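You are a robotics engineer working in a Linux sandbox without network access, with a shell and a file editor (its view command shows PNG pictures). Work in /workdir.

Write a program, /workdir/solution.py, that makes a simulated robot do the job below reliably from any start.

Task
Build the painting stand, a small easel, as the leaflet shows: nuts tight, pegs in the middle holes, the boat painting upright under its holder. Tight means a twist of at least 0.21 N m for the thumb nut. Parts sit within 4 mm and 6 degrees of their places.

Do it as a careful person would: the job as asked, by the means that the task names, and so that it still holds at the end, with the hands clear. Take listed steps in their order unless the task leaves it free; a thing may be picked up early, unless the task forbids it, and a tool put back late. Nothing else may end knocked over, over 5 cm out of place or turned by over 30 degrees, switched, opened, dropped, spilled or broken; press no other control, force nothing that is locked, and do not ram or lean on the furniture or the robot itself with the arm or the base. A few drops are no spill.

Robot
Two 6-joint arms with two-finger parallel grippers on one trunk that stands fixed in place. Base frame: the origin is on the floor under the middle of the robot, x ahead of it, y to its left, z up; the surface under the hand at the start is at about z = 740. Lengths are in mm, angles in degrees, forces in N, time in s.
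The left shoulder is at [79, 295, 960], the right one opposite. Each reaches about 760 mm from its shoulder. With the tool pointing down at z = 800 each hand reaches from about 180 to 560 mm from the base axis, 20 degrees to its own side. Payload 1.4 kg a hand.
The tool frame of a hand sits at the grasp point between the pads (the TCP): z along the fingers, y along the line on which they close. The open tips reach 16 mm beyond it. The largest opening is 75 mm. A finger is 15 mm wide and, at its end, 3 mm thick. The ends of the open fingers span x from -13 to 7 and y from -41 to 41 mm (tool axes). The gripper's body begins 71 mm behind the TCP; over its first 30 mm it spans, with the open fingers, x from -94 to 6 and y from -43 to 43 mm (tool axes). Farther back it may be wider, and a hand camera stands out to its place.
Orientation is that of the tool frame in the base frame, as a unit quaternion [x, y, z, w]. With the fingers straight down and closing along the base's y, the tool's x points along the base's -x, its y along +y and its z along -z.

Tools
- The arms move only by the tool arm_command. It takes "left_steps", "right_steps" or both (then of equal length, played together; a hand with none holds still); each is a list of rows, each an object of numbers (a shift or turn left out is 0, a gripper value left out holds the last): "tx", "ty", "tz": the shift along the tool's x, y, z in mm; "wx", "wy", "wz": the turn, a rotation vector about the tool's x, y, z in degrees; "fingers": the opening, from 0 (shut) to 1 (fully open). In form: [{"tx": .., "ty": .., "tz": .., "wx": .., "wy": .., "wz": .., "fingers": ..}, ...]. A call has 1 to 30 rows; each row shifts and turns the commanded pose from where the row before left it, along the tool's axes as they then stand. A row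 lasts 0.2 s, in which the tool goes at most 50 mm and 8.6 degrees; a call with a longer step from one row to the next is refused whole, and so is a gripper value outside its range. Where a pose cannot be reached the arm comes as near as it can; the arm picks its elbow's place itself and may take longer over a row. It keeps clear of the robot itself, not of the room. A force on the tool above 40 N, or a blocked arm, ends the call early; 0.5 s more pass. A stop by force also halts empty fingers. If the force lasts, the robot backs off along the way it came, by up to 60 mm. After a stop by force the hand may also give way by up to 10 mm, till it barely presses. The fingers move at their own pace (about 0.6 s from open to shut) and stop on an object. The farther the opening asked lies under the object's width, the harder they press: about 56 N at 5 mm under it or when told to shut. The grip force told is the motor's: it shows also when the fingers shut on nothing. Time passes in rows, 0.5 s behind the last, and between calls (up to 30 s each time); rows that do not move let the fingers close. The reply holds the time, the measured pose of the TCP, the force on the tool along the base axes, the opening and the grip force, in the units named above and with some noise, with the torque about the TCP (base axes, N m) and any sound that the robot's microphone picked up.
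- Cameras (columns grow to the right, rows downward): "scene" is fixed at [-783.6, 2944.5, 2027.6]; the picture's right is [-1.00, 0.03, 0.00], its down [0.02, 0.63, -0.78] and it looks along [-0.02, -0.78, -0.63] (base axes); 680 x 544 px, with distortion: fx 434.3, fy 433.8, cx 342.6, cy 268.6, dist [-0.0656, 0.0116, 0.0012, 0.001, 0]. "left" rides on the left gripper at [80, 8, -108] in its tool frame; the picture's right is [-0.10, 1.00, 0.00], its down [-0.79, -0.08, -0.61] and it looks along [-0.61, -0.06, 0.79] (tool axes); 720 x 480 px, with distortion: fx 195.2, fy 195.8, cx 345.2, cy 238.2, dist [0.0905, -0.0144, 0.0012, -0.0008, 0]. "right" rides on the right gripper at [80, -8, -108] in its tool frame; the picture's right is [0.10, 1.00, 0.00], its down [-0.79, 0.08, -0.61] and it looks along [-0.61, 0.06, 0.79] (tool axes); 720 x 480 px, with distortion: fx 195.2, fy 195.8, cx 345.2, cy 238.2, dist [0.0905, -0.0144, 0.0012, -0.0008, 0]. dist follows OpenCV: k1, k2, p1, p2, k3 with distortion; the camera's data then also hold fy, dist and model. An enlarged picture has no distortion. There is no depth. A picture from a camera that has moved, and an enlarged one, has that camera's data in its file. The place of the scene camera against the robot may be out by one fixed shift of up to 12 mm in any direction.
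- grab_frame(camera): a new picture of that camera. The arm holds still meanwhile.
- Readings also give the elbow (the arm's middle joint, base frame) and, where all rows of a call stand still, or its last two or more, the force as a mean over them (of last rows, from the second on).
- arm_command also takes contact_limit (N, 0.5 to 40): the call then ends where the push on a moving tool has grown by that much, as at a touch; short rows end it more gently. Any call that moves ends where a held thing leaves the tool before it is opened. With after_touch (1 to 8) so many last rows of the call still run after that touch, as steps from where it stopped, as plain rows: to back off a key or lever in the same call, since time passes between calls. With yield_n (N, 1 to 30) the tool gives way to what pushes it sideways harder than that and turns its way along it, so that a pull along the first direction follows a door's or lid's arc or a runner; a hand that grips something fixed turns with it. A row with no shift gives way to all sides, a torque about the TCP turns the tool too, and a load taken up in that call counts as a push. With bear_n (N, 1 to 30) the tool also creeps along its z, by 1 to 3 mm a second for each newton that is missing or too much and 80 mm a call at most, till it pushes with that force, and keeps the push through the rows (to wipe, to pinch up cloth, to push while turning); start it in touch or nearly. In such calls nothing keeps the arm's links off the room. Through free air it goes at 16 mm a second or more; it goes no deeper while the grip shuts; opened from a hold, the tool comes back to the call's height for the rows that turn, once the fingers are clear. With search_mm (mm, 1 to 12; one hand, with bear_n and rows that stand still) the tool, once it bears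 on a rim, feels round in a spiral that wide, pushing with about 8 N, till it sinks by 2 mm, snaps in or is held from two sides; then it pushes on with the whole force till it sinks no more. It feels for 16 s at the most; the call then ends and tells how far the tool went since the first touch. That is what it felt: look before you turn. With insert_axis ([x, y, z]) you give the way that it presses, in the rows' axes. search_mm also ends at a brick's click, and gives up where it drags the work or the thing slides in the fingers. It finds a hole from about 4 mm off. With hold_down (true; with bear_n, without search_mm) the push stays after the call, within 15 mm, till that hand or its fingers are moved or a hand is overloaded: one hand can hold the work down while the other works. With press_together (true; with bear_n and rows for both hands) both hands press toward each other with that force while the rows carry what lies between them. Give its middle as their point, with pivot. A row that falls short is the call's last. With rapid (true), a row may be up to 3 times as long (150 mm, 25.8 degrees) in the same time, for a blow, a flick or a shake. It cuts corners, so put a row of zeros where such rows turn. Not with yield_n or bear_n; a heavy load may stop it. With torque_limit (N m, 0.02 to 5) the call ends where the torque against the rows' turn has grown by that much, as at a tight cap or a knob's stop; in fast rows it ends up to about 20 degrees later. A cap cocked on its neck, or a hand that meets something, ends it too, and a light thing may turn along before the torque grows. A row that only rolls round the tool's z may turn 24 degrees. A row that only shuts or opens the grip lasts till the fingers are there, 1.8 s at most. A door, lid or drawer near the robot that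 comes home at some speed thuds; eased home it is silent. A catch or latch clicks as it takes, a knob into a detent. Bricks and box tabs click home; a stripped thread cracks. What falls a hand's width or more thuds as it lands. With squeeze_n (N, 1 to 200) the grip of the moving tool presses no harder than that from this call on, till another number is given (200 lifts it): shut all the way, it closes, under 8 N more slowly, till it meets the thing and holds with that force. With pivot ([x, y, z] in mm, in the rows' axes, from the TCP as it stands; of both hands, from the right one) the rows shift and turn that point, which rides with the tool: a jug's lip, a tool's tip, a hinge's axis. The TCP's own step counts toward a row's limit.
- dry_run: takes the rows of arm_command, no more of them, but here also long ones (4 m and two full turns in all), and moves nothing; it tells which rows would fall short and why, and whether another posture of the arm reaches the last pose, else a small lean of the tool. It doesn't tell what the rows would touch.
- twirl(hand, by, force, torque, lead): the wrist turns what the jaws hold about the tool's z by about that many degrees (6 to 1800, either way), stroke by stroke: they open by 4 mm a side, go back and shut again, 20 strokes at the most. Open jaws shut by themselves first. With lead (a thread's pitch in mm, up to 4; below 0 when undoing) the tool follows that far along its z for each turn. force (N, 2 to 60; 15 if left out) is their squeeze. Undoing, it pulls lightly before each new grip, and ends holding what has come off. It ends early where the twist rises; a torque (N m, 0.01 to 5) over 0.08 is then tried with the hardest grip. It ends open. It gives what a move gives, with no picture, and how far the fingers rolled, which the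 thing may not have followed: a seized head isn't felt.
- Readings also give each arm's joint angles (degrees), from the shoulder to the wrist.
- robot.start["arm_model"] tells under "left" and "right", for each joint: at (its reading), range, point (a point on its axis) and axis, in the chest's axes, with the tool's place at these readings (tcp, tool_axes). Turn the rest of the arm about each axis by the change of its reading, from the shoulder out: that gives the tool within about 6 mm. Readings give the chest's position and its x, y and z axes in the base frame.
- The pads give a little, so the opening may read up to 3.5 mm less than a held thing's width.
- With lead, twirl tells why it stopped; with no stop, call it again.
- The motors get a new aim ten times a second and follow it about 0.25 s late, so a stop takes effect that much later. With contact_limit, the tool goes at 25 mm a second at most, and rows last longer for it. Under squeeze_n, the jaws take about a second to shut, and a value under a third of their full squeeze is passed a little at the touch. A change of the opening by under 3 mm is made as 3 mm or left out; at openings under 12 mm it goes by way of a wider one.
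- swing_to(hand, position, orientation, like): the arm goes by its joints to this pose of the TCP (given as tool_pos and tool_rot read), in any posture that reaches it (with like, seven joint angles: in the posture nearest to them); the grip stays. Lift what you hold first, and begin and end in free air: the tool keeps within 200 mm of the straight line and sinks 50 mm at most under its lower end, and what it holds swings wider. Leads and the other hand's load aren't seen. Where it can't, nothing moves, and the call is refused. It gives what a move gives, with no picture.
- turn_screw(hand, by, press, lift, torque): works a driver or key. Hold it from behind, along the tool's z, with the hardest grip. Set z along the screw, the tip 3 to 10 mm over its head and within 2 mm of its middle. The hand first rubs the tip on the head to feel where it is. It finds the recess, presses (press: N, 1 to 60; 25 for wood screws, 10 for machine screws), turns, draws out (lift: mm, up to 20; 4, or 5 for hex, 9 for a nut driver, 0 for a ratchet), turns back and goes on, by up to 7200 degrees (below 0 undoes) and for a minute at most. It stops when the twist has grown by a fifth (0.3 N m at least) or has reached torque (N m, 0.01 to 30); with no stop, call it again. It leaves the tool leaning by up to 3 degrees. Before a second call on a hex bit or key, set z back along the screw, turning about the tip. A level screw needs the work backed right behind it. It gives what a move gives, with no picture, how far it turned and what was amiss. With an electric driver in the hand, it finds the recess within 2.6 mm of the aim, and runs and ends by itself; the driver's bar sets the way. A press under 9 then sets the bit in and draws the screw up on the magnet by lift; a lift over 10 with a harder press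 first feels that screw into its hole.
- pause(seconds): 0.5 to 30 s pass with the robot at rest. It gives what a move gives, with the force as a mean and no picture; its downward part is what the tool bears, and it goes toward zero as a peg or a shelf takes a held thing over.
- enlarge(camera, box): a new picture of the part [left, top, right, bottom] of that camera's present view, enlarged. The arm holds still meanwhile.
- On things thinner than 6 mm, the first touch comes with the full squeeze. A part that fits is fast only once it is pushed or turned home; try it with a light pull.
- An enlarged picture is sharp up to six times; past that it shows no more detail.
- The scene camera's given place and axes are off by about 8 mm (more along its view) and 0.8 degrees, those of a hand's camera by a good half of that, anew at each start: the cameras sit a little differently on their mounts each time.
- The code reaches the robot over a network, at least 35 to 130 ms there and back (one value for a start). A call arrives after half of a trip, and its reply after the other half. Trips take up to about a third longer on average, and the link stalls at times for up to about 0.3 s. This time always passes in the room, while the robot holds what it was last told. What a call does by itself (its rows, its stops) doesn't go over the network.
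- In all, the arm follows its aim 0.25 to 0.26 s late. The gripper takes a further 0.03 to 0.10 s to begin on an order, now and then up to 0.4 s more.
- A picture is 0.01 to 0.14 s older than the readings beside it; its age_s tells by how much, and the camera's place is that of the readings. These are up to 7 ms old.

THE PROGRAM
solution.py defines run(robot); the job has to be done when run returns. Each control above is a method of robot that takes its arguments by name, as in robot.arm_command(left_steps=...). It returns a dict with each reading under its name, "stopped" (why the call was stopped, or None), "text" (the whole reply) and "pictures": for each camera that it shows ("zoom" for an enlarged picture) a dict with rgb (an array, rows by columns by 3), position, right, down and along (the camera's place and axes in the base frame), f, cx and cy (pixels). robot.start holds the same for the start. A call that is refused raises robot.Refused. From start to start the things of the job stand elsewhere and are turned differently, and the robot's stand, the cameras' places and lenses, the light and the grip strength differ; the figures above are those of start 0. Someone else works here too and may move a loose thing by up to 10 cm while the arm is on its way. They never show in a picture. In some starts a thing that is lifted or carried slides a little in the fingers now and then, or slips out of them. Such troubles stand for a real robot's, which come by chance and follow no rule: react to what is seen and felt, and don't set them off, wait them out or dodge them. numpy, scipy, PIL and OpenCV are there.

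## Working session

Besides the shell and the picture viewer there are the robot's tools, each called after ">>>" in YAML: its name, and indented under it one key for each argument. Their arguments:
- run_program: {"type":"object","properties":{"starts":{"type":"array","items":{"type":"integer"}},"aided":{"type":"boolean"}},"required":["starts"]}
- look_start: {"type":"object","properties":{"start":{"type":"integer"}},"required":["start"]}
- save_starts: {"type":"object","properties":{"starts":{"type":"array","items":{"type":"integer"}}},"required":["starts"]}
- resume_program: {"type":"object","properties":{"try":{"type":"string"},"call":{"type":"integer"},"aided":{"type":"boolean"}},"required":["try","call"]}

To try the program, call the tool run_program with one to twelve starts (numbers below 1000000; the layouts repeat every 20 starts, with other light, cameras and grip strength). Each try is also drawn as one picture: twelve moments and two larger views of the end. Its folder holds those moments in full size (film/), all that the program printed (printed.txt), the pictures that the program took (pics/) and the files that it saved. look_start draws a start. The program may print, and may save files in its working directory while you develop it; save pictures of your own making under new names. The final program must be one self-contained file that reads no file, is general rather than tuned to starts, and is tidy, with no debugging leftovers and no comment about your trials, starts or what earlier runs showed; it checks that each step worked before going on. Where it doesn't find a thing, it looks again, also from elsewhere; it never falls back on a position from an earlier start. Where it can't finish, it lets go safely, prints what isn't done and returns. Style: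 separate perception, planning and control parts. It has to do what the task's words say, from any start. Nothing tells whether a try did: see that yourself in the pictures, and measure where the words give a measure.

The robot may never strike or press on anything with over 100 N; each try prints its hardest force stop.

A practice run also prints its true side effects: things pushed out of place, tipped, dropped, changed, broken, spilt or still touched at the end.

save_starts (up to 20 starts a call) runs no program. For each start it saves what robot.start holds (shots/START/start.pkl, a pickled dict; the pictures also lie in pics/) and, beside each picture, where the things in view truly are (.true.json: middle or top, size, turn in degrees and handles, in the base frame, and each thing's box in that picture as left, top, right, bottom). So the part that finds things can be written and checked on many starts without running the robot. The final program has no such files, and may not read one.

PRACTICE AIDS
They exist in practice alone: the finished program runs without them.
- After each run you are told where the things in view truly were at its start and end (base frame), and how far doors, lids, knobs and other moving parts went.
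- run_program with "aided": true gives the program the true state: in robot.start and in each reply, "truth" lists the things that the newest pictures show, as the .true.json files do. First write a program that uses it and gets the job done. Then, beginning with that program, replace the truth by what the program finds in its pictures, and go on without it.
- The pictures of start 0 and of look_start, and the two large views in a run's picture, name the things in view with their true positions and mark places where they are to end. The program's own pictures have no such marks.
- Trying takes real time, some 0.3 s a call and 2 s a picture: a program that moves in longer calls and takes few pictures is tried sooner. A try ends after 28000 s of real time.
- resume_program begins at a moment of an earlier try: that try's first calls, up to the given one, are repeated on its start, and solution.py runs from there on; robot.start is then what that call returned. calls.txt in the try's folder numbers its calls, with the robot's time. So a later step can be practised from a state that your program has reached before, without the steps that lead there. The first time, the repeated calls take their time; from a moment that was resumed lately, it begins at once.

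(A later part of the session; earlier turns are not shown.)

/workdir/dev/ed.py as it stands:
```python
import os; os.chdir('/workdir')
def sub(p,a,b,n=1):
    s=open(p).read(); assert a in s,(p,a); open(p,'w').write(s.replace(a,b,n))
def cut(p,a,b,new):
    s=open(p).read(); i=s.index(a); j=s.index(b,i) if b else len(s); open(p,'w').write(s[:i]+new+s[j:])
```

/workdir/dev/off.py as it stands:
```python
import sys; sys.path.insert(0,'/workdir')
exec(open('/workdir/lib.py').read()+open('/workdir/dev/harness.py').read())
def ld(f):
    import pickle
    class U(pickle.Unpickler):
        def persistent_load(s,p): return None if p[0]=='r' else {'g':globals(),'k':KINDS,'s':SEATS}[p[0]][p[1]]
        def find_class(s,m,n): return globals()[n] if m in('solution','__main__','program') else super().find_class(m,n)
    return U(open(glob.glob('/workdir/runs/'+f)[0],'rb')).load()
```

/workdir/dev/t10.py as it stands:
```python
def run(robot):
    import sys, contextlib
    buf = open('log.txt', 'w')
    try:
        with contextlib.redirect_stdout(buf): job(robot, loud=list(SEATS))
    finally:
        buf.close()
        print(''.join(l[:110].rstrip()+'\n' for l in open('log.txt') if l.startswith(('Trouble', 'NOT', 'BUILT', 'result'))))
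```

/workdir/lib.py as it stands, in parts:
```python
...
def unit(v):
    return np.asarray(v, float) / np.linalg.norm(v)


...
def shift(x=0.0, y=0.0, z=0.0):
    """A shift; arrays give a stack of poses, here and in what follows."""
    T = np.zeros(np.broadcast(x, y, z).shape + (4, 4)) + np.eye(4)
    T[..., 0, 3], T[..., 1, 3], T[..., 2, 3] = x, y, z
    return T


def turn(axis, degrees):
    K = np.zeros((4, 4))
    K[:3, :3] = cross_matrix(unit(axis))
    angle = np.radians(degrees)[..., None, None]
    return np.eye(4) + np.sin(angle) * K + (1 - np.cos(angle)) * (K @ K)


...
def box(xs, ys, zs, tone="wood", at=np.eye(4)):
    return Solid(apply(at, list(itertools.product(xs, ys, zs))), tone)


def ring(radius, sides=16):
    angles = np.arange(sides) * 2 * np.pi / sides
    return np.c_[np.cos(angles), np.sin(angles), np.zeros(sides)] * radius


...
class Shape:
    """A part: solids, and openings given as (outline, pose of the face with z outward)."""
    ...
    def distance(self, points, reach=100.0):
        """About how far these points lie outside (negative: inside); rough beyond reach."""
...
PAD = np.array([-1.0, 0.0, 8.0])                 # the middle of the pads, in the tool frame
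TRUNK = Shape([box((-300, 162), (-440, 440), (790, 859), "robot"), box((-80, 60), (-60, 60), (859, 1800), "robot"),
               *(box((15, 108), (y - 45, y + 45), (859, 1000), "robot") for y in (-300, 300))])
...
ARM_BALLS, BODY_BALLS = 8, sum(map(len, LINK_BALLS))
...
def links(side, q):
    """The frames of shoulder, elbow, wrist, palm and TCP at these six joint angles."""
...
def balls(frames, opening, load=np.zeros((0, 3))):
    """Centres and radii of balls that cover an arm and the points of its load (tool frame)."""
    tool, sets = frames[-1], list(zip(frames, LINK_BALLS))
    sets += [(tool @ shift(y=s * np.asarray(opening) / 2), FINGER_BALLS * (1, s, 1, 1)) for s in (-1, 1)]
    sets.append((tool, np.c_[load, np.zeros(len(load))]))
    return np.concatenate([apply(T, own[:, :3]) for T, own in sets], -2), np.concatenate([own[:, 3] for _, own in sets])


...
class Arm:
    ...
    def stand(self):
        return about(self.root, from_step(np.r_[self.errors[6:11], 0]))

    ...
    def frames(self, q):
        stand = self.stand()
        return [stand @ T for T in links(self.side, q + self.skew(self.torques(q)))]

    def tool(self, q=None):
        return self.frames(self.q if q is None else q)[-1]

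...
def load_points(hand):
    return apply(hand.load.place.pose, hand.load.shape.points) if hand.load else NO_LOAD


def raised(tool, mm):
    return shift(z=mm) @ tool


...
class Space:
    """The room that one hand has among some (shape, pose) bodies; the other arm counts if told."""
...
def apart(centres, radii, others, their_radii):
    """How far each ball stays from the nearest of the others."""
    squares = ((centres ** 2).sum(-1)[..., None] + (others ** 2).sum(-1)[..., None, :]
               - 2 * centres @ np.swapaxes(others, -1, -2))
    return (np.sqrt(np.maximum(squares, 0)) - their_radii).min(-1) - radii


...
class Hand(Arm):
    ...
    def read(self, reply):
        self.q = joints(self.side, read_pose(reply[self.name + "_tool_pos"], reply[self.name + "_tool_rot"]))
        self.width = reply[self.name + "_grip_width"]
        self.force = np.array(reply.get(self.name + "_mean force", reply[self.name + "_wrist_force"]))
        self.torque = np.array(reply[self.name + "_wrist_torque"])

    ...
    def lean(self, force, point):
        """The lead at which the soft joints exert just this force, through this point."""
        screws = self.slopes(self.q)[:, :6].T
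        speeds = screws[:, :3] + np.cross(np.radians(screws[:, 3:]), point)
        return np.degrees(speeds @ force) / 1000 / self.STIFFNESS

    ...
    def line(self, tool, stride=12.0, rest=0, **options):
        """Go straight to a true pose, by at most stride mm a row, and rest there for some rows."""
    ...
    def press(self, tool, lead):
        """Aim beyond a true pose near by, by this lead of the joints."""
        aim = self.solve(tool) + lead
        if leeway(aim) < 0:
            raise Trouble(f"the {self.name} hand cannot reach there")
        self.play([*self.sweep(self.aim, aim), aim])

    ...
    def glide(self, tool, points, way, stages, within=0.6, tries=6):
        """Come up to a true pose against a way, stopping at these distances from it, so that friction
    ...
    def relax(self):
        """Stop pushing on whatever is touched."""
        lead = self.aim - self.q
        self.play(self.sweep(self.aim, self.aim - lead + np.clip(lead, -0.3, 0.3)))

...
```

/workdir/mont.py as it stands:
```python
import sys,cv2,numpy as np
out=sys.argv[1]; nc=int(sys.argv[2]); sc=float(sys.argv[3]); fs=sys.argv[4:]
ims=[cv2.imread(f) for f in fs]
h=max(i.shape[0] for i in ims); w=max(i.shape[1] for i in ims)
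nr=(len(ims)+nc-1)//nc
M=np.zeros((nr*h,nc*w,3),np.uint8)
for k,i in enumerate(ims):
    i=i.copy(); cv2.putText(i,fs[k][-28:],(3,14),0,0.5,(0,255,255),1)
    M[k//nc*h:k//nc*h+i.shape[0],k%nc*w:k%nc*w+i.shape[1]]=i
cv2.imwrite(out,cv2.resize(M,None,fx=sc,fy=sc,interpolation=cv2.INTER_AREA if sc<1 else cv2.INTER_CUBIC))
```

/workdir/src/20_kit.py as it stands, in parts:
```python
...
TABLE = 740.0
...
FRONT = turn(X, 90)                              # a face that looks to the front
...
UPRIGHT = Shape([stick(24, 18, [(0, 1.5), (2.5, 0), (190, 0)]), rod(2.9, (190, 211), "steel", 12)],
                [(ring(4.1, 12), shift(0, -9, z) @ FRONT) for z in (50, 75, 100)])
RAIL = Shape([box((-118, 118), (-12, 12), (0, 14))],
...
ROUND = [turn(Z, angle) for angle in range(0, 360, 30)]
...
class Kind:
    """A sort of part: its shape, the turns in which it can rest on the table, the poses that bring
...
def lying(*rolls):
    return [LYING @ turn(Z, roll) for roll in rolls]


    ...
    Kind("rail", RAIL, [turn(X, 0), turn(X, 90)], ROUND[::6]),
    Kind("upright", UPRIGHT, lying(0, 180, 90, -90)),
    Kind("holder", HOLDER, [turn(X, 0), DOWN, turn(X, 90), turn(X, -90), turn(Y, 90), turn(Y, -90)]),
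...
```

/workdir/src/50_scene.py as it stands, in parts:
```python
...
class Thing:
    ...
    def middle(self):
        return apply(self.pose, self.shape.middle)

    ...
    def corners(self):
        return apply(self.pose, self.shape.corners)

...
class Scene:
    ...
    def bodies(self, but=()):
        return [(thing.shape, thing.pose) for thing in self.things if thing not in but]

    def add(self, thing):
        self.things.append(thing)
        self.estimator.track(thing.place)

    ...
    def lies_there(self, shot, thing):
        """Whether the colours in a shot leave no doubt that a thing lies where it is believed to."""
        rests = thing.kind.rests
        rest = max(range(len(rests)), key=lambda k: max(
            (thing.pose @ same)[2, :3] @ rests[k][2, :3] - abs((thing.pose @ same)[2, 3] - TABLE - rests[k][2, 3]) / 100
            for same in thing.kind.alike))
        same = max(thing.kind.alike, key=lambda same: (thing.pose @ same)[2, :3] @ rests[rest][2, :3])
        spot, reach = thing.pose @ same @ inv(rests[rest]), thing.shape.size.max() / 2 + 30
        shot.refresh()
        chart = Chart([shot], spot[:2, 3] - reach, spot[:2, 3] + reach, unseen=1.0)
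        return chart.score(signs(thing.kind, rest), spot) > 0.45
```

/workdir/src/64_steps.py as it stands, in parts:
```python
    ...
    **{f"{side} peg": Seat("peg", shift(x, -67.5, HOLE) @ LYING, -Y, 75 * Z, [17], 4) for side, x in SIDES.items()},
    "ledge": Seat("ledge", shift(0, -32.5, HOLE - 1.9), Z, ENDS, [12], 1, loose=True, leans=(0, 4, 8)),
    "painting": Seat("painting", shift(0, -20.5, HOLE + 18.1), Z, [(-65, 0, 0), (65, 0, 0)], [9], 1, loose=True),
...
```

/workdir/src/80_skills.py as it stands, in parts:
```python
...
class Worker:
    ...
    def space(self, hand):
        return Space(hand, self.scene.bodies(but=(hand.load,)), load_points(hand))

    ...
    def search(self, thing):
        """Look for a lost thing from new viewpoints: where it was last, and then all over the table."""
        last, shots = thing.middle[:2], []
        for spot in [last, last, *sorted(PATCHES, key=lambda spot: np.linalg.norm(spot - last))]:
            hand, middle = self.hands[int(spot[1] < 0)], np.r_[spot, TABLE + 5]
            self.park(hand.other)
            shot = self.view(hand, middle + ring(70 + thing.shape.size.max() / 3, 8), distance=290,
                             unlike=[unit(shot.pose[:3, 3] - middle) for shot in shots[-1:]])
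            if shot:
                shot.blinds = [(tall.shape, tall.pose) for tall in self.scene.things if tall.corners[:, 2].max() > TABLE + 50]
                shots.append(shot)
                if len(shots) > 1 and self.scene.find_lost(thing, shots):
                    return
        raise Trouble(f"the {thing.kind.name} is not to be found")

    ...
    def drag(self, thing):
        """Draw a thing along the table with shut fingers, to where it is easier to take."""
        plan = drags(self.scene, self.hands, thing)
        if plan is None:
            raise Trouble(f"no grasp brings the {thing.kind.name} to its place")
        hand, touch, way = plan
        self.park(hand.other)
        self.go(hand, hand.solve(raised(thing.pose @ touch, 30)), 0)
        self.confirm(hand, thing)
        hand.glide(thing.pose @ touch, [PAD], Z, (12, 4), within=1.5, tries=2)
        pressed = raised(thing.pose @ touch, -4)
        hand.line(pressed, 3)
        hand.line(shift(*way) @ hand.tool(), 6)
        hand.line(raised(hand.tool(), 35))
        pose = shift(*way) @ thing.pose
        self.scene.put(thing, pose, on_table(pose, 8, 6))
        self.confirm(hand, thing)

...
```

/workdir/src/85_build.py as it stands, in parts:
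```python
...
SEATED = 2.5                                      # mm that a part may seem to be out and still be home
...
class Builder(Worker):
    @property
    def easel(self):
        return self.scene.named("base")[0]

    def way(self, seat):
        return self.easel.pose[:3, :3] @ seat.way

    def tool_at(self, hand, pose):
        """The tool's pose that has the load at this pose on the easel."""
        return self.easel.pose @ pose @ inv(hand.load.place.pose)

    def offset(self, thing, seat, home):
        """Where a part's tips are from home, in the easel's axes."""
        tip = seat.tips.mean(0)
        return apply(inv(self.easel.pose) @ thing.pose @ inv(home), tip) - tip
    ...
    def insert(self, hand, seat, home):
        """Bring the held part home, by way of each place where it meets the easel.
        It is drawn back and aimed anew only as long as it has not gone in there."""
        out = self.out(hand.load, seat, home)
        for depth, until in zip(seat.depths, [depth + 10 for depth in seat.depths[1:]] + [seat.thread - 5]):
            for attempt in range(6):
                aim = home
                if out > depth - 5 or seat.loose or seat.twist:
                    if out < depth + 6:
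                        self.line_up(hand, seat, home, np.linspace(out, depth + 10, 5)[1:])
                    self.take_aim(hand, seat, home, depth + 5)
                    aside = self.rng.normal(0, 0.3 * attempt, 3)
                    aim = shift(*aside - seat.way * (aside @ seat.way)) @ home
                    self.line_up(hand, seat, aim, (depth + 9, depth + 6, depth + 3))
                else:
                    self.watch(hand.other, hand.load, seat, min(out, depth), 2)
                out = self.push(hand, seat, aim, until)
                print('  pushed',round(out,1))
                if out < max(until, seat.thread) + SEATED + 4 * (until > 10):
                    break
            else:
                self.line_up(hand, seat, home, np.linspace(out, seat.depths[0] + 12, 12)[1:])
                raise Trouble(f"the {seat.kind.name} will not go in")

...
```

View /workdir/v/a.png

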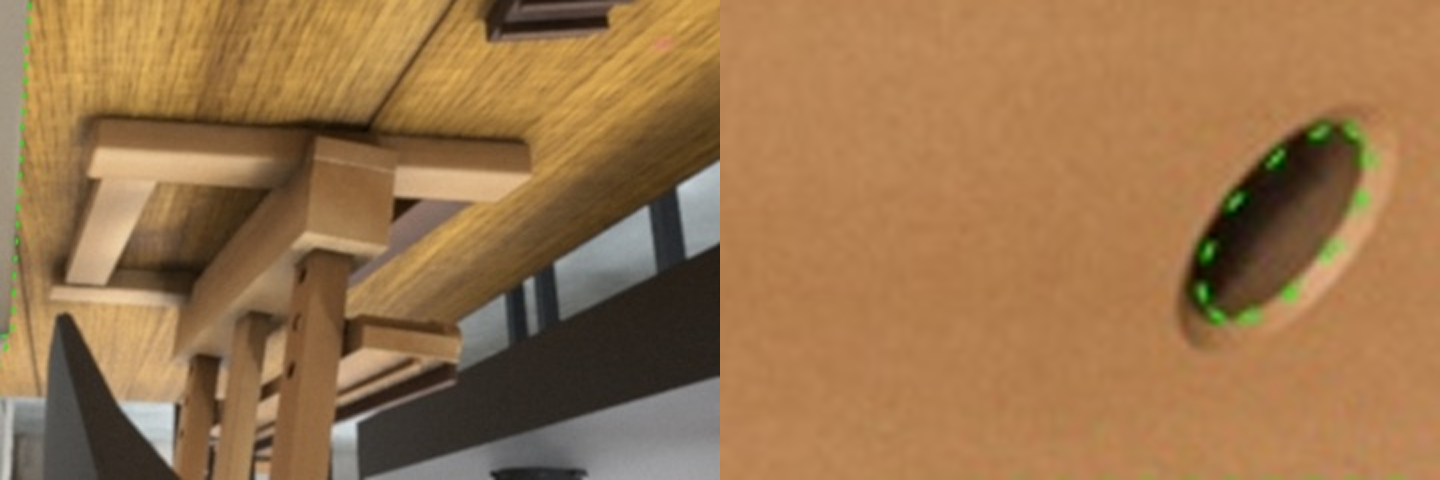

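```bash
cd /workdir; sed -n '/take ledge/,/CP ledge/p' runs/036_start4/log.txt | grep "^    \[" | head -12; echo; sed -n '/take nut/,/CP left nut/p' runs/036_start4/log.txt | grep -v "^  s" | head -30;  sed -n '/take peg/,/CP left peg/p' runs/036_start4/log.txt | grep -v "^  s"; grep CP runs/036_start4/log.txt
```

```text
    [-0.1 -1.1 13.8] 0 [ 0.2  0.1 -0.1]
    [-0.2  0.3 12.4] 0 [1.2 1.7 0.1]
    [ 0.2 -0.   8.5] 1 [0.8 0.2 2.2]
    [-0.1  0.3  7. ] 0 [-0.5  0.6 -0.4]
    [-0.6  0.3  4.3] 1 [-0.   1.9  0.2]
    [-0.7  0.3  4. ] 0 [0.1 1.4 0.3]
    [-0.5 -0.3  3.5] 1 [0.3 0.4 0.8]
    [ 1.5  0.6 16.2] 0 [-0.8  1.1  0.2]
    [ 1.2 -1.3 13.1] 1 [-0.6  0.4 -0.8]
    [ 1.4  0.1 11.8] 0 [ 1.   0.8 -0.3]
    [ 0.8 -0.5  8.5] 1 [-0.4  0.6 -0.2]
    [1.4 0.2 7.9] 0 [0.4 1.1 0.2]

[184] take nut left m=9.9 last=False at [219. 148. 762.] z=[ -0.  -1. -10.] w=28.0 skew=0
  width 26.5
[204] take nut left m=8.7 last=True at [321. 267. 761.] z=[ 0. -3. -9.] w=28.0 skew=0
  width 26.4
    [ 0.3 -1.2  6.3] 0 [-0.   1.4  3.2]
    [-0.1 -1.5  6.1] 0 [0.7 3.2 4.3]
    [ 0.1 -2.1  5.7] 2 [-0.5  0.7  5.1]
    [-0.  -2.1  5.3] 4 [-1.  -2.5  3.6]
  pushed 6.1
   pull 5.4 4.9 -6.255811545021509
    [ 0.1 -0.1  4.7] 0 [0.6 1.8 2.7]
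    [ 0.7 -0.5  4.7] 2 [0.8 0.4 1.8]
    [-0.4 -0.6  4.4] 4 [-0.4 -0.8  2.6]
  [342] stopped: stopped in row 14 (left hand): the torque grew by the amount asked; the commanded pose is now the measured one
   twists 0.1 [0.0, 0.08, 0.1, 0.15, 0.23, 0.27, 0.26, 0.3, 0.38]
result nut [ 0.2 -1.5  1.4] [-0.5  0.3  0. ]
CP left nut call=359 t=624
[359] take nut right m=7.8 last=True at [ 395. -287.  760.] z=[ 4. -2. -9.] w=28.0 skew=0
  width 26.6
    [-0.2 -0.5  6.8] 0 [-0.   2.8  0.5]
    [-0.4 -0.3  6.7] 0 [-2.2  4.   3.5]
    [0.6 0.4 6.5] 2 [ 0.9 -1.4  0.8]
    [ 0.1 -0.4  6.2] 4 [-0.2 -1.2  4.2]
  pushed 6.8
   pull 4.3 5.7 -6.588577659300699
    [ 0.7 -0.   4.9] 0 [-0.3  1.4  1.9]
    [0.5 0.2 5. ] 2 [ 0.2 -0.9  0.3]
    [-0.1 -0.4  4.9] 4 [-5.8  5.7  8.1]
  [505] stopped: stopped in row 11 (right hand): the torque grew by the amount asked; the commanded pose is now the measured one
   twists 0.12 [0.0, 0.0, 0.03, 0.02, 0.07, 0.05, 0.09, 0.13, 0.16, 0.2, 0.25, 0.24, 0.23, 0.26, 0.33]
[606] take peg left m=10.6 last=True at [ 262. -167.  770.] z=[  0.   0. -10.] w=20.0 skew=0
  width 18.7
    [  1.1 -17.4   1. ] 0 [-1.2  1.2  1.2]
    [  0.5 -15.9  -1.1] 0 [ 1.6 -3.2  0.3]
    [ -0.  -15.5  -1.2] 0 [-0.2 -3.5  0.1]
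    [-0.8 -8.4 -0.2] 2 [ 1.  -3.9  0.1]
    [-1.6 -1.2 -0.1] 1 [ 0.2 -1.8 -0.5]
    [-0.6 -0.3 -0.8] 0 [ 0.6 -2.3  1.1]
    [-0.6  0.6 -0.9] 2 [-0.5 -5.3 -0.1]
    [-1.2  2.8 -0.1] 4 [-2.4 -1.3  0.2]
    [-1.1  2.6 -0.5] 3 [ 0.3 -6.1  0.2]
    [-0.9  2.9 -0.4] 4 [-1.3 -7.4  0.7]
  pushed -2.2
result peg [-1.3  0.8  0.6] [ 1.7  0.4 -0.2]
CP left peg call=653 t=1140
[653] take peg right m=10.9 last=True at [ 265. -228.  770.] z=[  0.   0. -10.] w=20.0 skew=0
  width 18.7
    [ -0.1 -17.5   0.5] 0 [ 0.  -2.6  0.1]
    [ -0.8 -13.    1.1] 0 [ 0.2 -2.5  0.2]
    [ -0.6 -10.6   0.4] 0 [-0.2 -2.1 -0.2]
    [-0.1 -4.8  0.5] 0 [-0.4 -1.3  0.2]
    [ 0.3 -1.1  0.6] 0 [-1.5 -2.6 -2. ]
    [-0.3  1.5  0.1] 0 [-0.3 -2.2  0.2]
    [-0.   3.3 -0. ] 0 [-0.3 -2.4  0.5]
    [-0.2  3.3  0.1] 0 [-0.  -3.9  1.2]
    [-0.4  4.   0.2] 2 [ 0.3 -3.3  1.9]
    [-0.1  5.3 -0.1] 4 [-0.1 -5.4  0.2]
  pushed -3.8
result peg [-1.2  1.1  1.8] [ 2.5 -0.3 -0.1]
CP right peg call=693 t=1196
[693] take ledge left m=6.6 last=True at [443. 340. 777.] z=[  0.  -0. -10.] w=5.0 skew=0
  width 4.4
    [-0.1 -1.1 13.8] 0 [ 0.2  0.1 -0.1]
    [-0.2  0.3 12.4] 0 [1.2 1.7 0.1]
    [ 0.2 -0.   8.5] 1 [0.8 0.2 2.2]
    [-0.1  0.3  7. ] 0 [-0.5  0.6 -0.4]
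    [-0.6  0.3  4.3] 1 [-0.   1.9  0.2]
    [-0.7  0.3  4. ] 0 [0.1 1.4 0.3]
    [-0.5 -0.3  3.5] 1 [0.3 0.4 0.8]
  pushed 2.8
    [ 1.5  0.6 16.2] 0 [-0.8  1.1  0.2]
    [ 1.2 -1.3 13.1] 1 [-0.6  0.4 -0.8]
    [ 1.4  0.1 11.8] 0 [ 1.   0.8 -0.3]
    [ 0.8 -0.5  8.5] 1 [-0.4  0.6 -0.2]
    [1.4 0.2 7.9] 0 [0.4 1.1 0.2]
    [ 1.  -0.6  6.1] 1 [ 0.1  0.1 -1. ]
    [ 0.8 -0.1  4.6] 0 [0.2 1.6 0. ]
    [ 0.3 -0.5  3.5] 1 [0.6 0.6 1. ]
  pushed 2.9
    [-1.3 -0.6 11.7] 0 [-0.9 -1.8 -1.1]
    [0.8 0.6 9.5] 0 [2.3 2.7 0.6]
    [ 0.1 -0.   5.3] 0 [ 0.5  0.7 -0.5]
    [ 0.1 -0.5  3.3] 0 [0.2 0.6 0.5]
    [-0.   0.1  2.7] 0 [0.8 1.5 2.4]
    [ 0.2 -0.2  2.5] 1 [0.6 1.8 4. ]
  pushed 2.4
result ledge [-0.3 -1.  -2.4] [ 3.5 -0.6 -0.1]
CP ledge call=783 t=1381
[783] take painting right m=12.9 last=True at [ 484. -296.  894.] z=[ 1.  6. -8.] w=16.0 skew=0
  colours 0.13
Trouble: the painting is not where it was
[793] search painting[ 497. -244.  836.]
[798] take painting right m=12.9 last=True at [ 487. -296.  894.] z=[ 1.  6. -8.] w=16.0 skew=0
  colours 0.12
Trouble: the painting is not where it was
[807] search painting[ 497. -241.  836.]
[812] take painting right m=12.9 last=True at [ 486. -294.  894.] z=[ 1.  6. -8.] w=16.0 skew=0
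  colours 0.12
Trouble: the painting is not where it was
[821] search painting[ 499. -237.  836.]
[826] take painting right m=12.9 last=True at [ 484. -288.  915.] z=[ 2.  6. -8.] w=16.0 skew=0
  colours 0.19
Trouble: the painting is not where it was
NOT DONE painting
CP survey call=30 t=50
CP base call=49 t=84
CP left upright call=93 t=148
CP right upright call=146 t=223
CP rail call=184 t=283
CP left nut call=359 t=624
CP right nut call=528 t=954
CP mast call=606 t=1052
CP left peg call=653 t=1140
CP right peg call=693 t=1196
CP ledge call=783 t=1381
```

```bash
cd /workdir && cat > dev/e1.py <<'E'
exec(open('dev/ed.py').read())
sub('src/20_kit.py','''[(ring(4.1, 12), shift(0, -9, z) @ FRONT) for z in (50, 75, 100)])''','''[(ring(4.1, 12), turn(Z, face) @ shift(0, -9, z) @ FRONT) for z in (50, 75, 100) for face in (0, 180)])''')
sub('src/20_kit.py','Kind("upright", UPRIGHT, lying(0, 180, 90, -90)),','Kind("upright", UPRIGHT, lying(0, 90), ROUND[::6]),')
sub('src/50_scene.py','''        rests = thing.kind.rests
        rest = max(''','''        rests = thing.kind.rests
        if thing.kind.name == "painting":                         # its edge, from which it is taken, has no colours
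            return True
        rest = max(''')
sub('src/50_scene.py','spot) > 0.45','spot) > 0.3')
sub('src/50_scene.py','''    def add(self, thing):''','''    def obstacles(self, but=()):
        """The bodies, and the room in which a lost thing that is tall may now stand."""
        return self.bodies(but) + [(Shape([box((-170, 170), (-170, 170), (0, thing.height + 6))]), shift(*thing.middle[:2], TABLE))
                                   for thing in self.lost if thing.height]

    def add(self, thing):''')
sub('src/50_scene.py','''    @property
    def slotted(self):''','''    @property
    def height(self):
        """How high it stands on the table, if it is one of the tall things."""
        return self.shape.size[2] if self.kind.name in ("base", "painting", "leaflet") else 0

    @property
    def slotted(self):''')
sub('src/80_skills.py','Space(hand, self.scene.bodies(but=(hand.load,)), load_points(hand))','Space(hand, self.scene.obstacles(but=(hand.load,)), load_points(hand))')
sub('src/80_skills.py','distance=290,','distance=290 + 0.7 * thing.height,')
sub('src/80_skills.py','for tall in self.scene.things if tall.corners[:, 2].max() > TABLE + 50]','for tall in self.scene.things if tall.height]')
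cut('src/80_skills.py','        hand.glide(thing.pose @ touch','        pose = shift(*way) @ thing.pose','''        tool, tip = thing.pose @ touch, np.r_[thing.middle[:2], thing.corners[:, 2].max()]
        hand.glide(tool, [PAD], Z, (12, 4, 0), within=1.5, tries=2)
        lag = hand.lag
        for share in np.linspace(0, 1, 7):
            force = 4.5 * (0.5 * unit(way) * (share > 0) - Z)
            hand.press(shift(*way * share - 2 * Z) @ tool, lag + hand.lean(force, tip + way * share))
        hand.relax()
        hand.line(raised(hand.tool(), 35))
''')
sub('src/64_steps.py','ENDS, [12], 1,','ENDS, [12], 3,')
sub('src/64_steps.py','[9], 1,','[9], 3,')
sub('src/85_build.py','+ SEATED + 4 * (until > 10):','+ SEATED + 4 * (until > 10) + 2 * seat.loose:')
E
python3 dev/e1.py && ./build.sh dev/t10.py
```

```text
(no output)
```

>>> run_program:
  starts: [4,17]

```text
start 4: the program ran to its end; ended at 2022 s after 1101 calls; force stops 0; side effects: none; picture: runs/037_start4/film.png
truly, at the start (base frame, mm): easel base middle [406.0, 44.0, 775.0], turned 98.0 degrees; easel upright middle [278.0, 350.0, 749.0], turned 1.0 degrees; ledge peg middle [298.0, -162.0, 758.0], turned -87.0 degrees; easel upright middle [323.0, 343.0, 749.0], turned 2.0 degrees; ledge peg middle [301.0, -223.0, 758.0], turned -87.0 degrees; easel mast middle [204.0, 387.0, 746.0], turned 3.0 degrees; cross rail middle [375.0, 340.0, 747.0], turned -92.0 degrees; canvas ledge middle [460.0, 343.0, 755.0], turned -93.0 degrees; canvas holder middle [256.0, -371.0, 751.0], turned 89.0 degrees; boat painting middle [498.0, -240.0, 836.0], turned -101.0 degrees; thumb nut middle [218.0, 152.0, 747.0], turned -11.0 degrees; thumb nut middle [401.0, -287.0, 747.0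], turned -65.0 degrees; peg rest middle [295.0, -192.0, 749.0], turned -87.0 degrees; slotted rest middle [498.0, -240.0, 755.0], turned -101.0 degrees; leaflet middle [690.0, 331.0, 873.0], turned -81.0 degrees
truly, at the end (base frame, mm): easel base middle [367.0, 48.0, 775.0], turned -96.0 degrees; easel upright middle [356.0, -51.0, 871.0], turned 84.0 degrees; ledge peg middle [344.0, 151.0, 844.0], turned -88.0 degrees; easel upright middle [378.0, 147.0, 871.0], turned 84.0 degrees; ledge peg middle [309.0, -47.0, 799.0], turned -137.0 degrees; easel mast middle [375.0, 47.0, 920.0], turned -96.0 degrees; cross rail middle [381.0, 47.0, 962.0], turned -96.0 degrees; canvas ledge middle [460.0, 343.0, 755.0], turned -93.0 degrees; canvas holder middle [256.0, -371.0, 751.0], turned 89.0 degrees; boat painting middle [498.0, -240.0, 836.0], turned -101.0 degrees; thumb nut middle [394.0, 146.0, 976.0], turned 70.0 degrees; thumb nut middle [371.0, -53.0, 976.0], turned 19.0 degrees; peg rest middle [291.0, -194.0, 749.0], turned -86.0 degrees; slotted rest middle [498.0, -240.0, 755.0], turned -101.0 degrees
result upright [0.5 1.3 2.1] [-0.1  0.1  0.2]
result upright [ 2.8 -2.2  0.3] [-0.1 -0.1 -0.1]
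Trouble: the rail has slipped out of the fingers
result rail [-2.2 -0.4 -0.1] [ 0.1  1.1 -0.2]
result nut [-0.9 -0.4 -0. ] [-0.6  0.5 -0.7]
result nut [-2.4  0.4 -0.8] [-0.8 -0.4  0.2]
Trouble: the mast will not go in
result mast [-1.  -0.4  0.8] [-0.5  0.1  0.1]
result peg [ 1.2 -1.4  1.4] [ 0.3 -0.4  0. ]
Trouble: the peg has not stayed on the easel
Trouble: the peg is not to be found
Trouble: the peg is not to be found
Trouble: the peg is not where it was
NOT DONE right peg

start 17: the program ran to its end; ended at 1323 s after 693 calls; force stops 0; side effects: none; picture: runs/037_start17/film.png
truly, at the start (base frame, mm): easel base middle [306.0, -144.0, 775.0], turned 169.0 degrees; easel upright middle [263.0, 207.0, 749.0], turned -7.0 degrees; ledge peg middle [350.0, -319.0, 758.0], turned -83.0 degrees; easel upright middle [324.0, 158.0, 749.0], turned 2.0 degrees; ledge peg middle [358.0, -380.0, 758.0], turned -83.0 degrees; easel mast middle [186.0, 227.0, 746.0], turned 0.0 degrees; cross rail middle [381.0, 254.0, 747.0], turned 85.0 degrees; canvas ledge middle [481.0, 212.0, 755.0], turned -96.0 degrees; canvas holder middle [281.0, -539.0, 751.0], turned -119.0 degrees; boat painting middle [489.0, -398.0, 836.0], turned -85.0 degrees; thumb nut middle [241.0, -315.0, 747.0], turned -100.0 degrees; thumb nut middle [215.0, -385.0, 747.0], turned 55.0 degrees; peg rest middle [350.0, -350.0, 749.0], turned -83.0 degrees; slotted rest middle [489.0, -398.0, 755.0], turned -85.0 degrees; leaflet middle [648.0, 168.0, 873.0], turned -87.0 degrees
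truly, at the end (base frame, mm): easel base middle [353.0, -109.0, 775.0], turned -90.0 degrees; easel upright middle [354.0, -9.0, 871.0], turned 90.0 degrees; ledge peg middle [350.0, -319.0, 758.0], turned -83.0 degrees; easel upright middle [353.0, -208.0, 871.0], turned 90.0 degrees; ledge peg middle [358.0, -380.0, 758.0], turned -83.0 degrees; easel mast middle [186.0, 227.0, 746.0], turned 0.0 degrees; cross rail middle [367.0, -109.0, 962.0], turned 89.0 degrees; canvas ledge middle [481.0, 212.0, 755.0], turned -96.0 degrees; canvas holder middle [281.0, -539.0, 751.0], turned -119.0 degrees; boat painting middle [489.0, -398.0, 836.0], turned -85.0 degrees; thumb nut middle [370.0, -9.0, 976.0], turned 34.0 degrees; thumb nut middle [368.0, -208.0, 976.0], turned -11.0 degrees; peg rest middle [350.0, -350.0, 749.0], turned -83.0 degrees; slotted rest middle [489.0, -398.0, 755.0], turned -85.0 degrees
result upright [0.3 0.1 1.1] [-0.  -0.1  0.1]
result upright [-0.1  0.5  0.7] [-0.3 -0.  -0.1]
result rail [ 0.3 -0.3  0.4] [-0.2 -0.   0.1]
Trouble: the nut has slipped out of the fingers
result nut [ 0.3 -0.7 -0.5] [-0.8  0.3  0.4]
result nut [-0.9  0.4 -0.3] [ 1.  -0.4  0.4]
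Trouble: the mast is not where it was
Trouble: the mast is not where it was
Trouble: the mast is not where it was
Trouble: the mast is not where it was
Trouble: the mast is not where it was
Trouble: the mast is not where it was
Trouble: the mast is not where it was
NOT DONE mast
```

```bash
cd /workdir; sed -n '/take mast/,/Trouble/p' runs/037_start4/log.txt | head -75 | cut -c1-130; echo ......; sed -n '/CP left peg/,$p' runs/037_start4/log.txt | head -36 | cut -c1-170; echo ......; sed -n '/CP right nut/,$p' runs/037_start17/log.txt | head -22| cut -c1-130
```

```text
[539] take mast left m=9.4 last=True at [202. 462. 759.] z=[ -0.   0. -10.] w=30.0 skew=0
  s65 l mast 0.90/117 [ 0.2 -1.   0.9  0.  -0.1 -0. ] x0 
  colours 0.67
  s66 l mast* 0.75/83 [-0.2  3.8  1.3  1.8  0.2  0. ] x1 
  width 29.2
  s67 l mast* 0.86/83 [ 0.3  9.3  0.3  4.9 -0.1 -0.3] x4 
  s68 l base 0.00/0 [ 0.  0. -0. -0. -0.  0.] mast* 0.86/83 [ 0.1  0.5  0.2  0.1 -0.  -0.3] x0 NO
  s69 r base 0.51/573 [-1.9  2.  -0.5  0.   0.6  0.6] mast* 0.68/140 [ 2.2  2.  -1.7  0.4  0.1  0.1] x5 
  s70 r base 0.49/381 [ 0.3  0.3  0.3  0.7 -0.2 -0.6] mast* 0.64/67 [ 0.9 -1.6  1.4  0.7  0.1  0. ] x14 
    [ -1.3  -1.8 202.9] 0 [4.2 3.4 5.4]
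    [ -1.8  -1.3 199.2] 0 [2.3 1.4 0.9]
    [ -0.4   0.2 192.1] 0 [1.3 1.4 0.2]
    [  0.9  -0.9 189.1] 0 [3.4 4.9 6.9]
    [  0.4  -0.7 178.9] 0 [1.7 1.  0.4]
    [ -0.6   0.4 163.7] 0 [2.6 2.5 2.7]
    [  0.1  -0.6 146.8] 0 [0.9 1.5 0.8]
    [ -0.3   0.2 132.8] 0 [1.7 1.4 0.9]
    [ -0.3  -0.3 116.7] 0 [1.7 1.5 0.7]
    [  0.4  -1.1 103. ] 0 [0.9 2.1 0.7]
    [ 0.4 -0.6 85.8] 0 [ 0.2  1.3 -0.1]
    [ 0.4 -0.1 71.1] 0 [1.8 2.4 0.5]
    [ 0.8 -0.5 62.4] 0 [1.9 1.  0.6]
    [ 0.8 -0.5 62.4] 0 [1.  1.5 0.8]
    [-0.6 -4.  62. ] 2 [-0.4  1.3 -2.2]
    [-2.  -6.2 60.3] 4 [4.4 2.  3.5]
    [-2.  -6.7 59.3] 3 [ 0.2  1.4 -0.2]
    [-2.3 -7.8 57.2] 5 [ 4.4  2.8 -0.1]
    [-1.5 -8.  56.6] 4 [0.3 2.5 0.8]
    [-1.5 -8.  56.6] 6 [1.4 1.3 0.5]
    wiggle 3 [ -5.9 -11.4  50.4] -0.3
  s71 l mast* 0.84/83 [-0.3  1.4  1.   1.  -0.2 -0. ] x1 
  s72 l base 0.56/173 [ 0.1 -1.  -0.8  0.7  0.4  1.6] mast* 0.84/82 [ 0.   0.3  0.2 -0.1 -0.  -0.1] x5 
  pushed 74.7
  s73 r base 0.55/604 [ 1.7  0.1  0.   0.  -0.7 -2. ] mast* 0.54/120 [ 1.5  3.1 -2.1  0.4  0.1  0.1] x17 
  s74 r base 0.48/679 [ 1.7  0.4  0.3  0.1  0.4 -0.2] mast* 0.45/92 [-2.7 -0.8  1.8  0.2  0.4 -0.3] x46 
    [ 1.6  4.2 93.3] 0 [ 0.3  1.9 -0.8]
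    [  1.1   3.4 107.7] 2 [-0.1  0.2 -2.5]
    [ -1.   -3.1 110.1] 4 [ 0.7  1.6 -4. ]
    [ -2.1  -7.8 108.6] 6 [6.6 4.4 4.8]
    [ -1.9  -8.8 107. ] 5 [ 1.3  1.4 -0.4]
    [ -1.4  -9.2 105.8] 6 [-0.3  0.6 -1. ]
    [ -2.1  -8.1 103.7] 5 [1.4 1.5 0.5]
    [ -1.6  -9.2 102.2] 4 [ 2.1  1.4 -0.2]
    [-2.3 -9.3 99.1] 6 [0.8 1.2 1.4]
    [-2.4 -8.7 96.2] 5 [1.7 1.5 0.7]
    [-1.9 -7.9 93.4] 4 [-2.9 -0.7 -6.3]
    [-1.9 -6.  93.7] 3 [5.  4.1 3.6]
    [-2.6 -8.  92.1] 5 [ 0.3  0.3 -1. ]
    [-3.1 -7.3 92.3] 4 [ 0.9  0.4 -0.9]
    [-2.5 -8.9 90.6] 6 [0.  1.3 0.1]
    [-1.9 -8.8 89.8] 5 [ 0.3 -0.3  0.1]
    [ -1.3 -10.5  87.6] 6 [-5.3 -0.3 -5.5]
    [-2.  -9.6 87.2] 5 [1.  1.3 0.7]
    [-2.  -9.5 84.2] 6 [0.9 1.7 0.2]
    [-2.4 -9.4 79.9] 5 [0.7 0.5 0.5]
    [-2.5 -8.2 77.6] 4 [ 0.6  1.1 -0. ]
    [ -1.9 -10.   75.5] 6 [0.1 2.3 1.7]
    [-2.8 -9.  75.2] 5 [ 1.1  1.6 -0.3]
    [ -2.6 -10.   72.2] 6 [1.  1.1 0.5]
    [-3.  -9.8 68.2] 5 [1.8 0.8 0.5]
    [-3.2 -7.7 66.2] 4 [ 1.3  1.1 -0. ]
    [ -3.5 -10.3  62.8] 6 [ 0.3  1.6 -0.8]
    [-3.5 -9.3 60.7] 5 [ 0.5  1.1 -0.1]
    [-3.8 -8.2 58.4] 4 [-0.9 -0.2 -0.4]
    [-3.1 -5.5 57.4] 3 [1.3 0.5 0.3]
    [-3.6 -8.2 55.5] 5 [2.9 3.6 0.1]
    [-3.9 -7.9 55.9] 4 [ 0.8  0.5 -0.4]
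    [-4.  -9.5 54.2] 6 [-1.3  0.3 -1. ]
    [-4.6 -9.2 51.6] 5 [1.  1.2 0.6]
    [-4.  -7.9 52.5] 4 [ 0.8  1.2 -1.8]
    [-4.5 -9.5 50.6] 6 [1.3 1.  2.2]
  s75 l mast* 0.87/75 [-0.5  2.6  0.1  1.5 -0.1  0. ] x1 
  s76 l base 0.59/219 [ 0.3  0.8 -0.   0.2  0.3  1.1] mast* 0.87/74 [0.  0.4 0.  0.1 0.  0. ] x1 
  pushed 71.6
  s77 r base 0.35/546 [ 1.7 -0.7  0.7 -0.2  0.7 -1.2] mast* 0.65/115 [-0.3  1.9 -1.3  0.4  0.1  0.2] x10 
......
CP left peg call=927 t=1562
[927] take peg right m=10.9 last=True at [ 266. -228.  770.] z=[  0.   0. -10.] w=20.0 skew=0
  s121 r peg 0.58/111 [ 1.9  1.1 -9.8 -0.7 -1.1 -0. ] x10 
  s122 r peg* 0.53/115 [-0.6  0.3  0.8  0.6 -1.2  0.2] x1 
  width 18.7
  s123 r peg* 0.58/112 [-0.1  1.1  1.1  0.5 -0.2  0.1] x1 
  s124 r base 0.50/168 [ 4.6  0.1  0.2  0.1  1.  -0.2] peg* 0.65/81 [ 0.   0.  -0.1 -0.1 -0.1  0.1] x7 
  s125 l base 0.59/472 [-1.  -2.  -0.  -0.7 -0.4 -0.3] peg* 0.44/73 [ 0.1 -1.9 -5.8 -0.5  0.5 -0.3] x13 
  s126 l base 0.55/533 [-2.   1.4  1.7  0.  -0.5  0.7] peg* 0.34/74 [-0.1  0.8  1.6 -0.   0.5  0.1] peg* 0.33/72 [ 0.6  1.2  2.3 -0.5  0.9  0. ] x21 NO
  s127 l base 0.37/423 [-0.6 -1.  -2.4  0.1 -0.1 -0.3] peg* 0.32/35 [ 2.6  0.5 -2.5  0.4 -0.1  0.2] x9 NO
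  s128 l base 0.52/556 [-1.  -2.  -2.5  0.2 -0.4  0.1] peg* 0.64/66 [ 2.3 -0.4 -2.2 -0.1  0.4 -0. ] x25 
    [  0.1 -17.9  -1.1] 0 [ 0.7 -2.1  0.2]
    [  0.3 -14.9  -0.7] 2 [-0.1 -3.9 -0.2]
    [ -0.5 -15.1  -1.5] 1 [-0.5 -3.1 -0.4]
    [ -0.4 -14.6  -1.4] 3 [ 0.2 -5.3  1.6]
    [ -0.2 -14.2  -1.5] 4 [-0.1 -5.  -0.1]
    wiggle 3 [ -0.4 -13.7  -1.3] 2.1
    wiggle 5 [  0.6 -12.6  -2.1] 3.0
    wiggle 7 [3.8 6.6 4.5] 0.3
  s129 r peg* 0.37/106 [ 0.6 -4.5  0.8  3.3  0.6  0.1] x4 
  s130 r base 0.51/251 [ 1.3 -1.7  0.2 -0.2  0.   0.7] peg* 0.31/82 [ 0.1 -0.6 -0.5 -0.4  0.   0.1] peg* 0.31/86 [ 0.2 -4.4 -2.4  1.4  0.1  0. ] x1 NO
  s131 l base 0.51/359 [-2.4  0.9 -0.8  0.5 -0.2 -0. ] peg* 0.13/32 [-0.9  1.6  0.6  0.5 -0.3  0.1] x3 NO
  s132 l base 0.68/355 [ 1.7 -0.3  1.3  0.2 -0.  -0.1] peg* 0.25/33 [-0.6 -1.   0.4  0.2 -0.3 -0.1] x5 NO
  s133 l base 0.46/445 [ 1.  -0.5 -2.6 -0.2 -0.5 -0.2] peg* 0.07/52 [-0.4 -1.1  0.   0.4 -0.  -0.1] peg* 0.08/33 [ -0.  -11.7  -0.1   0.    0.   -0. ] x10 NO
  pushed -6.9
  s134 r base 0.38/585 [ 3.2 -0.   1.8  0.   0.6  0.1] peg 0.12/86 [-3.5  1.2 -2.6  1.  -0.8  0.1] peg 0.19/83 [-10.7 -18.1   5.8  -6.6   1.4  -1. ] x3 NO
  s135 l base 0.49/422 [-3.4  0.4 -0.7 -0.1 -0.4 -0. ] peg 0.10/76 [ 4.4  3.1 -0.7 -1.7  0.   0.2] peg 0.16/79 [17.4 -1.6 -5.1  0.7  0.9 -0.5] x3 NO
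  s136 l base 0.70/376 [ 1.8 -0.9  1.1  0.2  0.1 -0. ] peg 0.12/104 [ 0.1  1.7 -0.5  1.2  1.4  0. ] peg 0.18/115 [ -7.8  14.4 -12.4   4.2  -2.    0.6] x7 NO
  s137 l base 0.43/518 [ 3.2  0.8 -1.2 -0.3  0.4  0. ] peg 0.09/94 [ 1.7  4.  -4.3 -2.7 -0.7  0.2] peg 0.10/94 [ 1.5  4.2 -4.3 -3.1 -0.6 -0.1] x22 NO
Trouble: the peg has not stayed on the easel
  s138 l base 0.59/771 [ 1.7  1.3  0.1 -0.4  0.  -0. ] x11 
[985] search peg[321. -50. 844.]
Trouble: the peg is not to be found
  s139 l base 0.58/767 [ 0.9  0.7  0.3 -0.3  0.  -0. ] x6 
[1036] search peg[321. -50. 844.]
Trouble: the peg is not to be found
......
CP right nut call=587 t=1078
[587] drag mast[184. 230. 746.]
  s66 l mast 0.00/286 [-0.5 -0.  -0.3 -0.   1.   0. ] mast 0.01/288 [ 0.3 -2.8 -2.  -0.4  0.7  0.4] x-1 NO
Trouble: the mast is not where it was
  s67 r base 0.55/874 [-0.3 -0.3 -0.9  0.   0.2  0.2] x2 
[595] search mast[184. 230. 746.]
  s68 l mast 0.85/216 [-1.5 -1.  -2.3 -0.3 -0.6  0.1] x1 
  s69 l mast 0.21/180 [ 3.3 -0.8 -2.2  0.1  0.2 -0.4] mast 0.22/186 [ 2.8 -2.3 -8.2  1.6 -0.3 -0.2] x-1 NO
[600] drag mast[182. 230. 746.]
  s70 l mast 0.00/285 [-1.2 -0.2  0.3  0.  -0.1  0. ] mast 0.00/287 [-1.9 -1.5 -2.1 -0.7 -0.3  0.5] x-1 NO
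Trouble: the mast is not where it was
  s71 r base 0.55/869 [ 0.1 -0.4 -0.6 -0.   0.1  0.1] x1 
[607] search mast[182. 230. 746.]
  s72 l mast 0.85/216 [-1.1 -0.3 -3.4 -0.3 -0.5  0. ] x1 
  s73 l mast 0.20/179 [ 3.5 -0.8 -0.9  0.2  0.3 -0.3] mast 0.22/183 [ 0.9 -8.  -1.   3.8 -1.  -0.3] x-1 NO
[612] drag mast[182. 232. 746.]
  s74 l mast 0.00/285 [-1.5 -0.8 -1.  -0.1  0.1 -0. ] mast 0.01/288 [-3.4 -0.9 -6.2 -1.8  0.3  0.1] x-1 NO
Trouble: the mast is not where it was
  s75 r base 0.55/879 [-0.2 -0.   0.1 -0.   0.1  0. ] x0 
[619] search mast[182. 232. 746.]
  s76 l mast 0.86/216 [-0.9  0.1 -0.4 -0.1 -0.5 -0. ] x0 
  s77 l mast 0.21/180 [ 3.6 -0.9 -2.   0.2  0.2 -0.4] mast 0.22/185 [ 4.7  1.8 -5.3  2.1 -0.4  0.1] x-1 NO
```

```bash
cd /workdir/runs/037_start4; python3 ../../mont.py ../../v/a.png 3 0.6 s124.jpg s125.jpg s128.jpg s130.jpg s70.jpg ../037_start17/s66.jpg; cd /workdir; cat > dev/o3.py <<'E'
exec(open('/workdir/dev/off.py').read())
w,n,name=ld('037_start4/cp_9*')
print(name)
D=np.loadtxt('/workdir/runs/037_start4/lead.txt')
k=int(np.flatnonzero((D[:,0]==1)&(np.abs(D[:,7:13]).max(1)>7))[0]); qr=None
for r in D[k-12:k+6]:
    if r[0]<0: w.hands[1].q=r[1:7]; print('R',r[1:7]); continue
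    h=w.hands[0]; q=r[1:7]
    c,rad=balls(h.frames(q),30); oc,orad=balls(w.hands[1].frames(w.hands[1].q),40)
    rd=balls(links(1,q),30)[0][ARM_BALLS:]
    print(q,r[7:13],'arms',apart(c,rad,oc,orad).min().round(),'trunk',(TRUNK.distance(rd,200)-rad[ARM_BALLS:]).min().round())
k0=max(i for i in range(k) if D[i,0]<0); print(k,k0,D[k0,1:7])
E
OMP_NUM_THREADS=1 python3 dev/o3.py
```

```text
right nut
[ 38.4 -15.7 154.  -20.4 118.   17.1] [-0.3 -0.   0.2  0.8 -0.5 -0.1] arms 142.0 trunk 29.0
[ 38.5 -15.2 154.4 -21.2 118.   17.2] [-0.3  0.   0.5  0.6 -0.6 -0.1] arms 142.0 trunk 28.0
[ 38.7 -14.5 155.7 -23.4 118.2  17.2] [-0.3  0.3  0.3  1.1 -0.8 -0.1] arms 145.0 trunk 27.0
[ 38.9 -12.7 157.  -26.7 118.4  17.2] [-0.3  0.6  0.4  0.9 -0.8  0.1] arms 148.0 trunk 26.0
[ 39.2 -10.  158.3 -30.4 118.8  17.5] [-0.4  0.5  0.7  1.  -1.   0.1] arms 151.0 trunk 25.0
[ 39.2  -9.3 159.  -32.  118.8  17.6] [-0.4  0.3  0.5  1.6 -1.   0.1] arms 153.0 trunk 25.0
[ 39.1  -9.4 159.1 -32.  118.7  17.6] [-0.4  0.4  0.5  1.4 -0.8  0.1] arms 153.0 trunk 25.0
[ 39.   -9.3 159.3 -32.  118.3  17.9] [-0.2  0.5  0.7  4.1 -1.  -0.3] arms 154.0 trunk 23.0
[ 39.2  -8.6 159.2 -32.2 118.8  18.1] [-0.4  0.4  1.   1.9 -1.1 -0.4] arms 154.0 trunk 23.0
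[ 39.   -8.5 159.9 -33.9 118.5  17.8] [-0.1  0.5  0.3  1.6 -0.6 -0. ] arms 157.0 trunk 24.0
[ 39.2  -8.5 159.8 -33.4 118.8  17.8] [-0.4  0.8  0.9  3.8 -1.4 -0.1] arms 156.0 trunk 23.0
[ 39.2  -8.3 159.7 -33.3 118.5  17.9] [-0.3  1.1  1.6  5.8 -1.6 -0.2] arms 155.0 trunk 23.0
[ 39.4  -8.3 159.6 -33.  118.3  18.1] [-0.4  1.8  2.3  7.4 -1.9 -0.3] arms 155.0 trunk 22.0
[ 39.6  -8.4 159.8 -33.9 119.4  17.8] [-0.5  0.4  0.1  1.1 -1.4  0. ] arms 155.0 trunk 24.0
[ 39.8  -8.2 159.7 -33.7 119.5  17.9] [-0.7  0.2  0.2  0.9 -1.5 -0.1] arms 154.0 trunk 23.0
[ 42.8 -22.3 158.1 -16.  121.   19.9] [-0.1 -0.6 -0.5  1.6  0.   0.2] arms 158.0 trunk 8.0
R [-22.4   1.2  99.   79.8  90.2 -14.4]
[ 17.    2.7 145.2  28.4  90.1 -71.5] [-0.7  0.5 -0.4  0.9  0.5 -0.8] arms 489.0 trunk 62.0
59 38 [ 47.   18.8 139.2 -36.   92.8  82.2]
```

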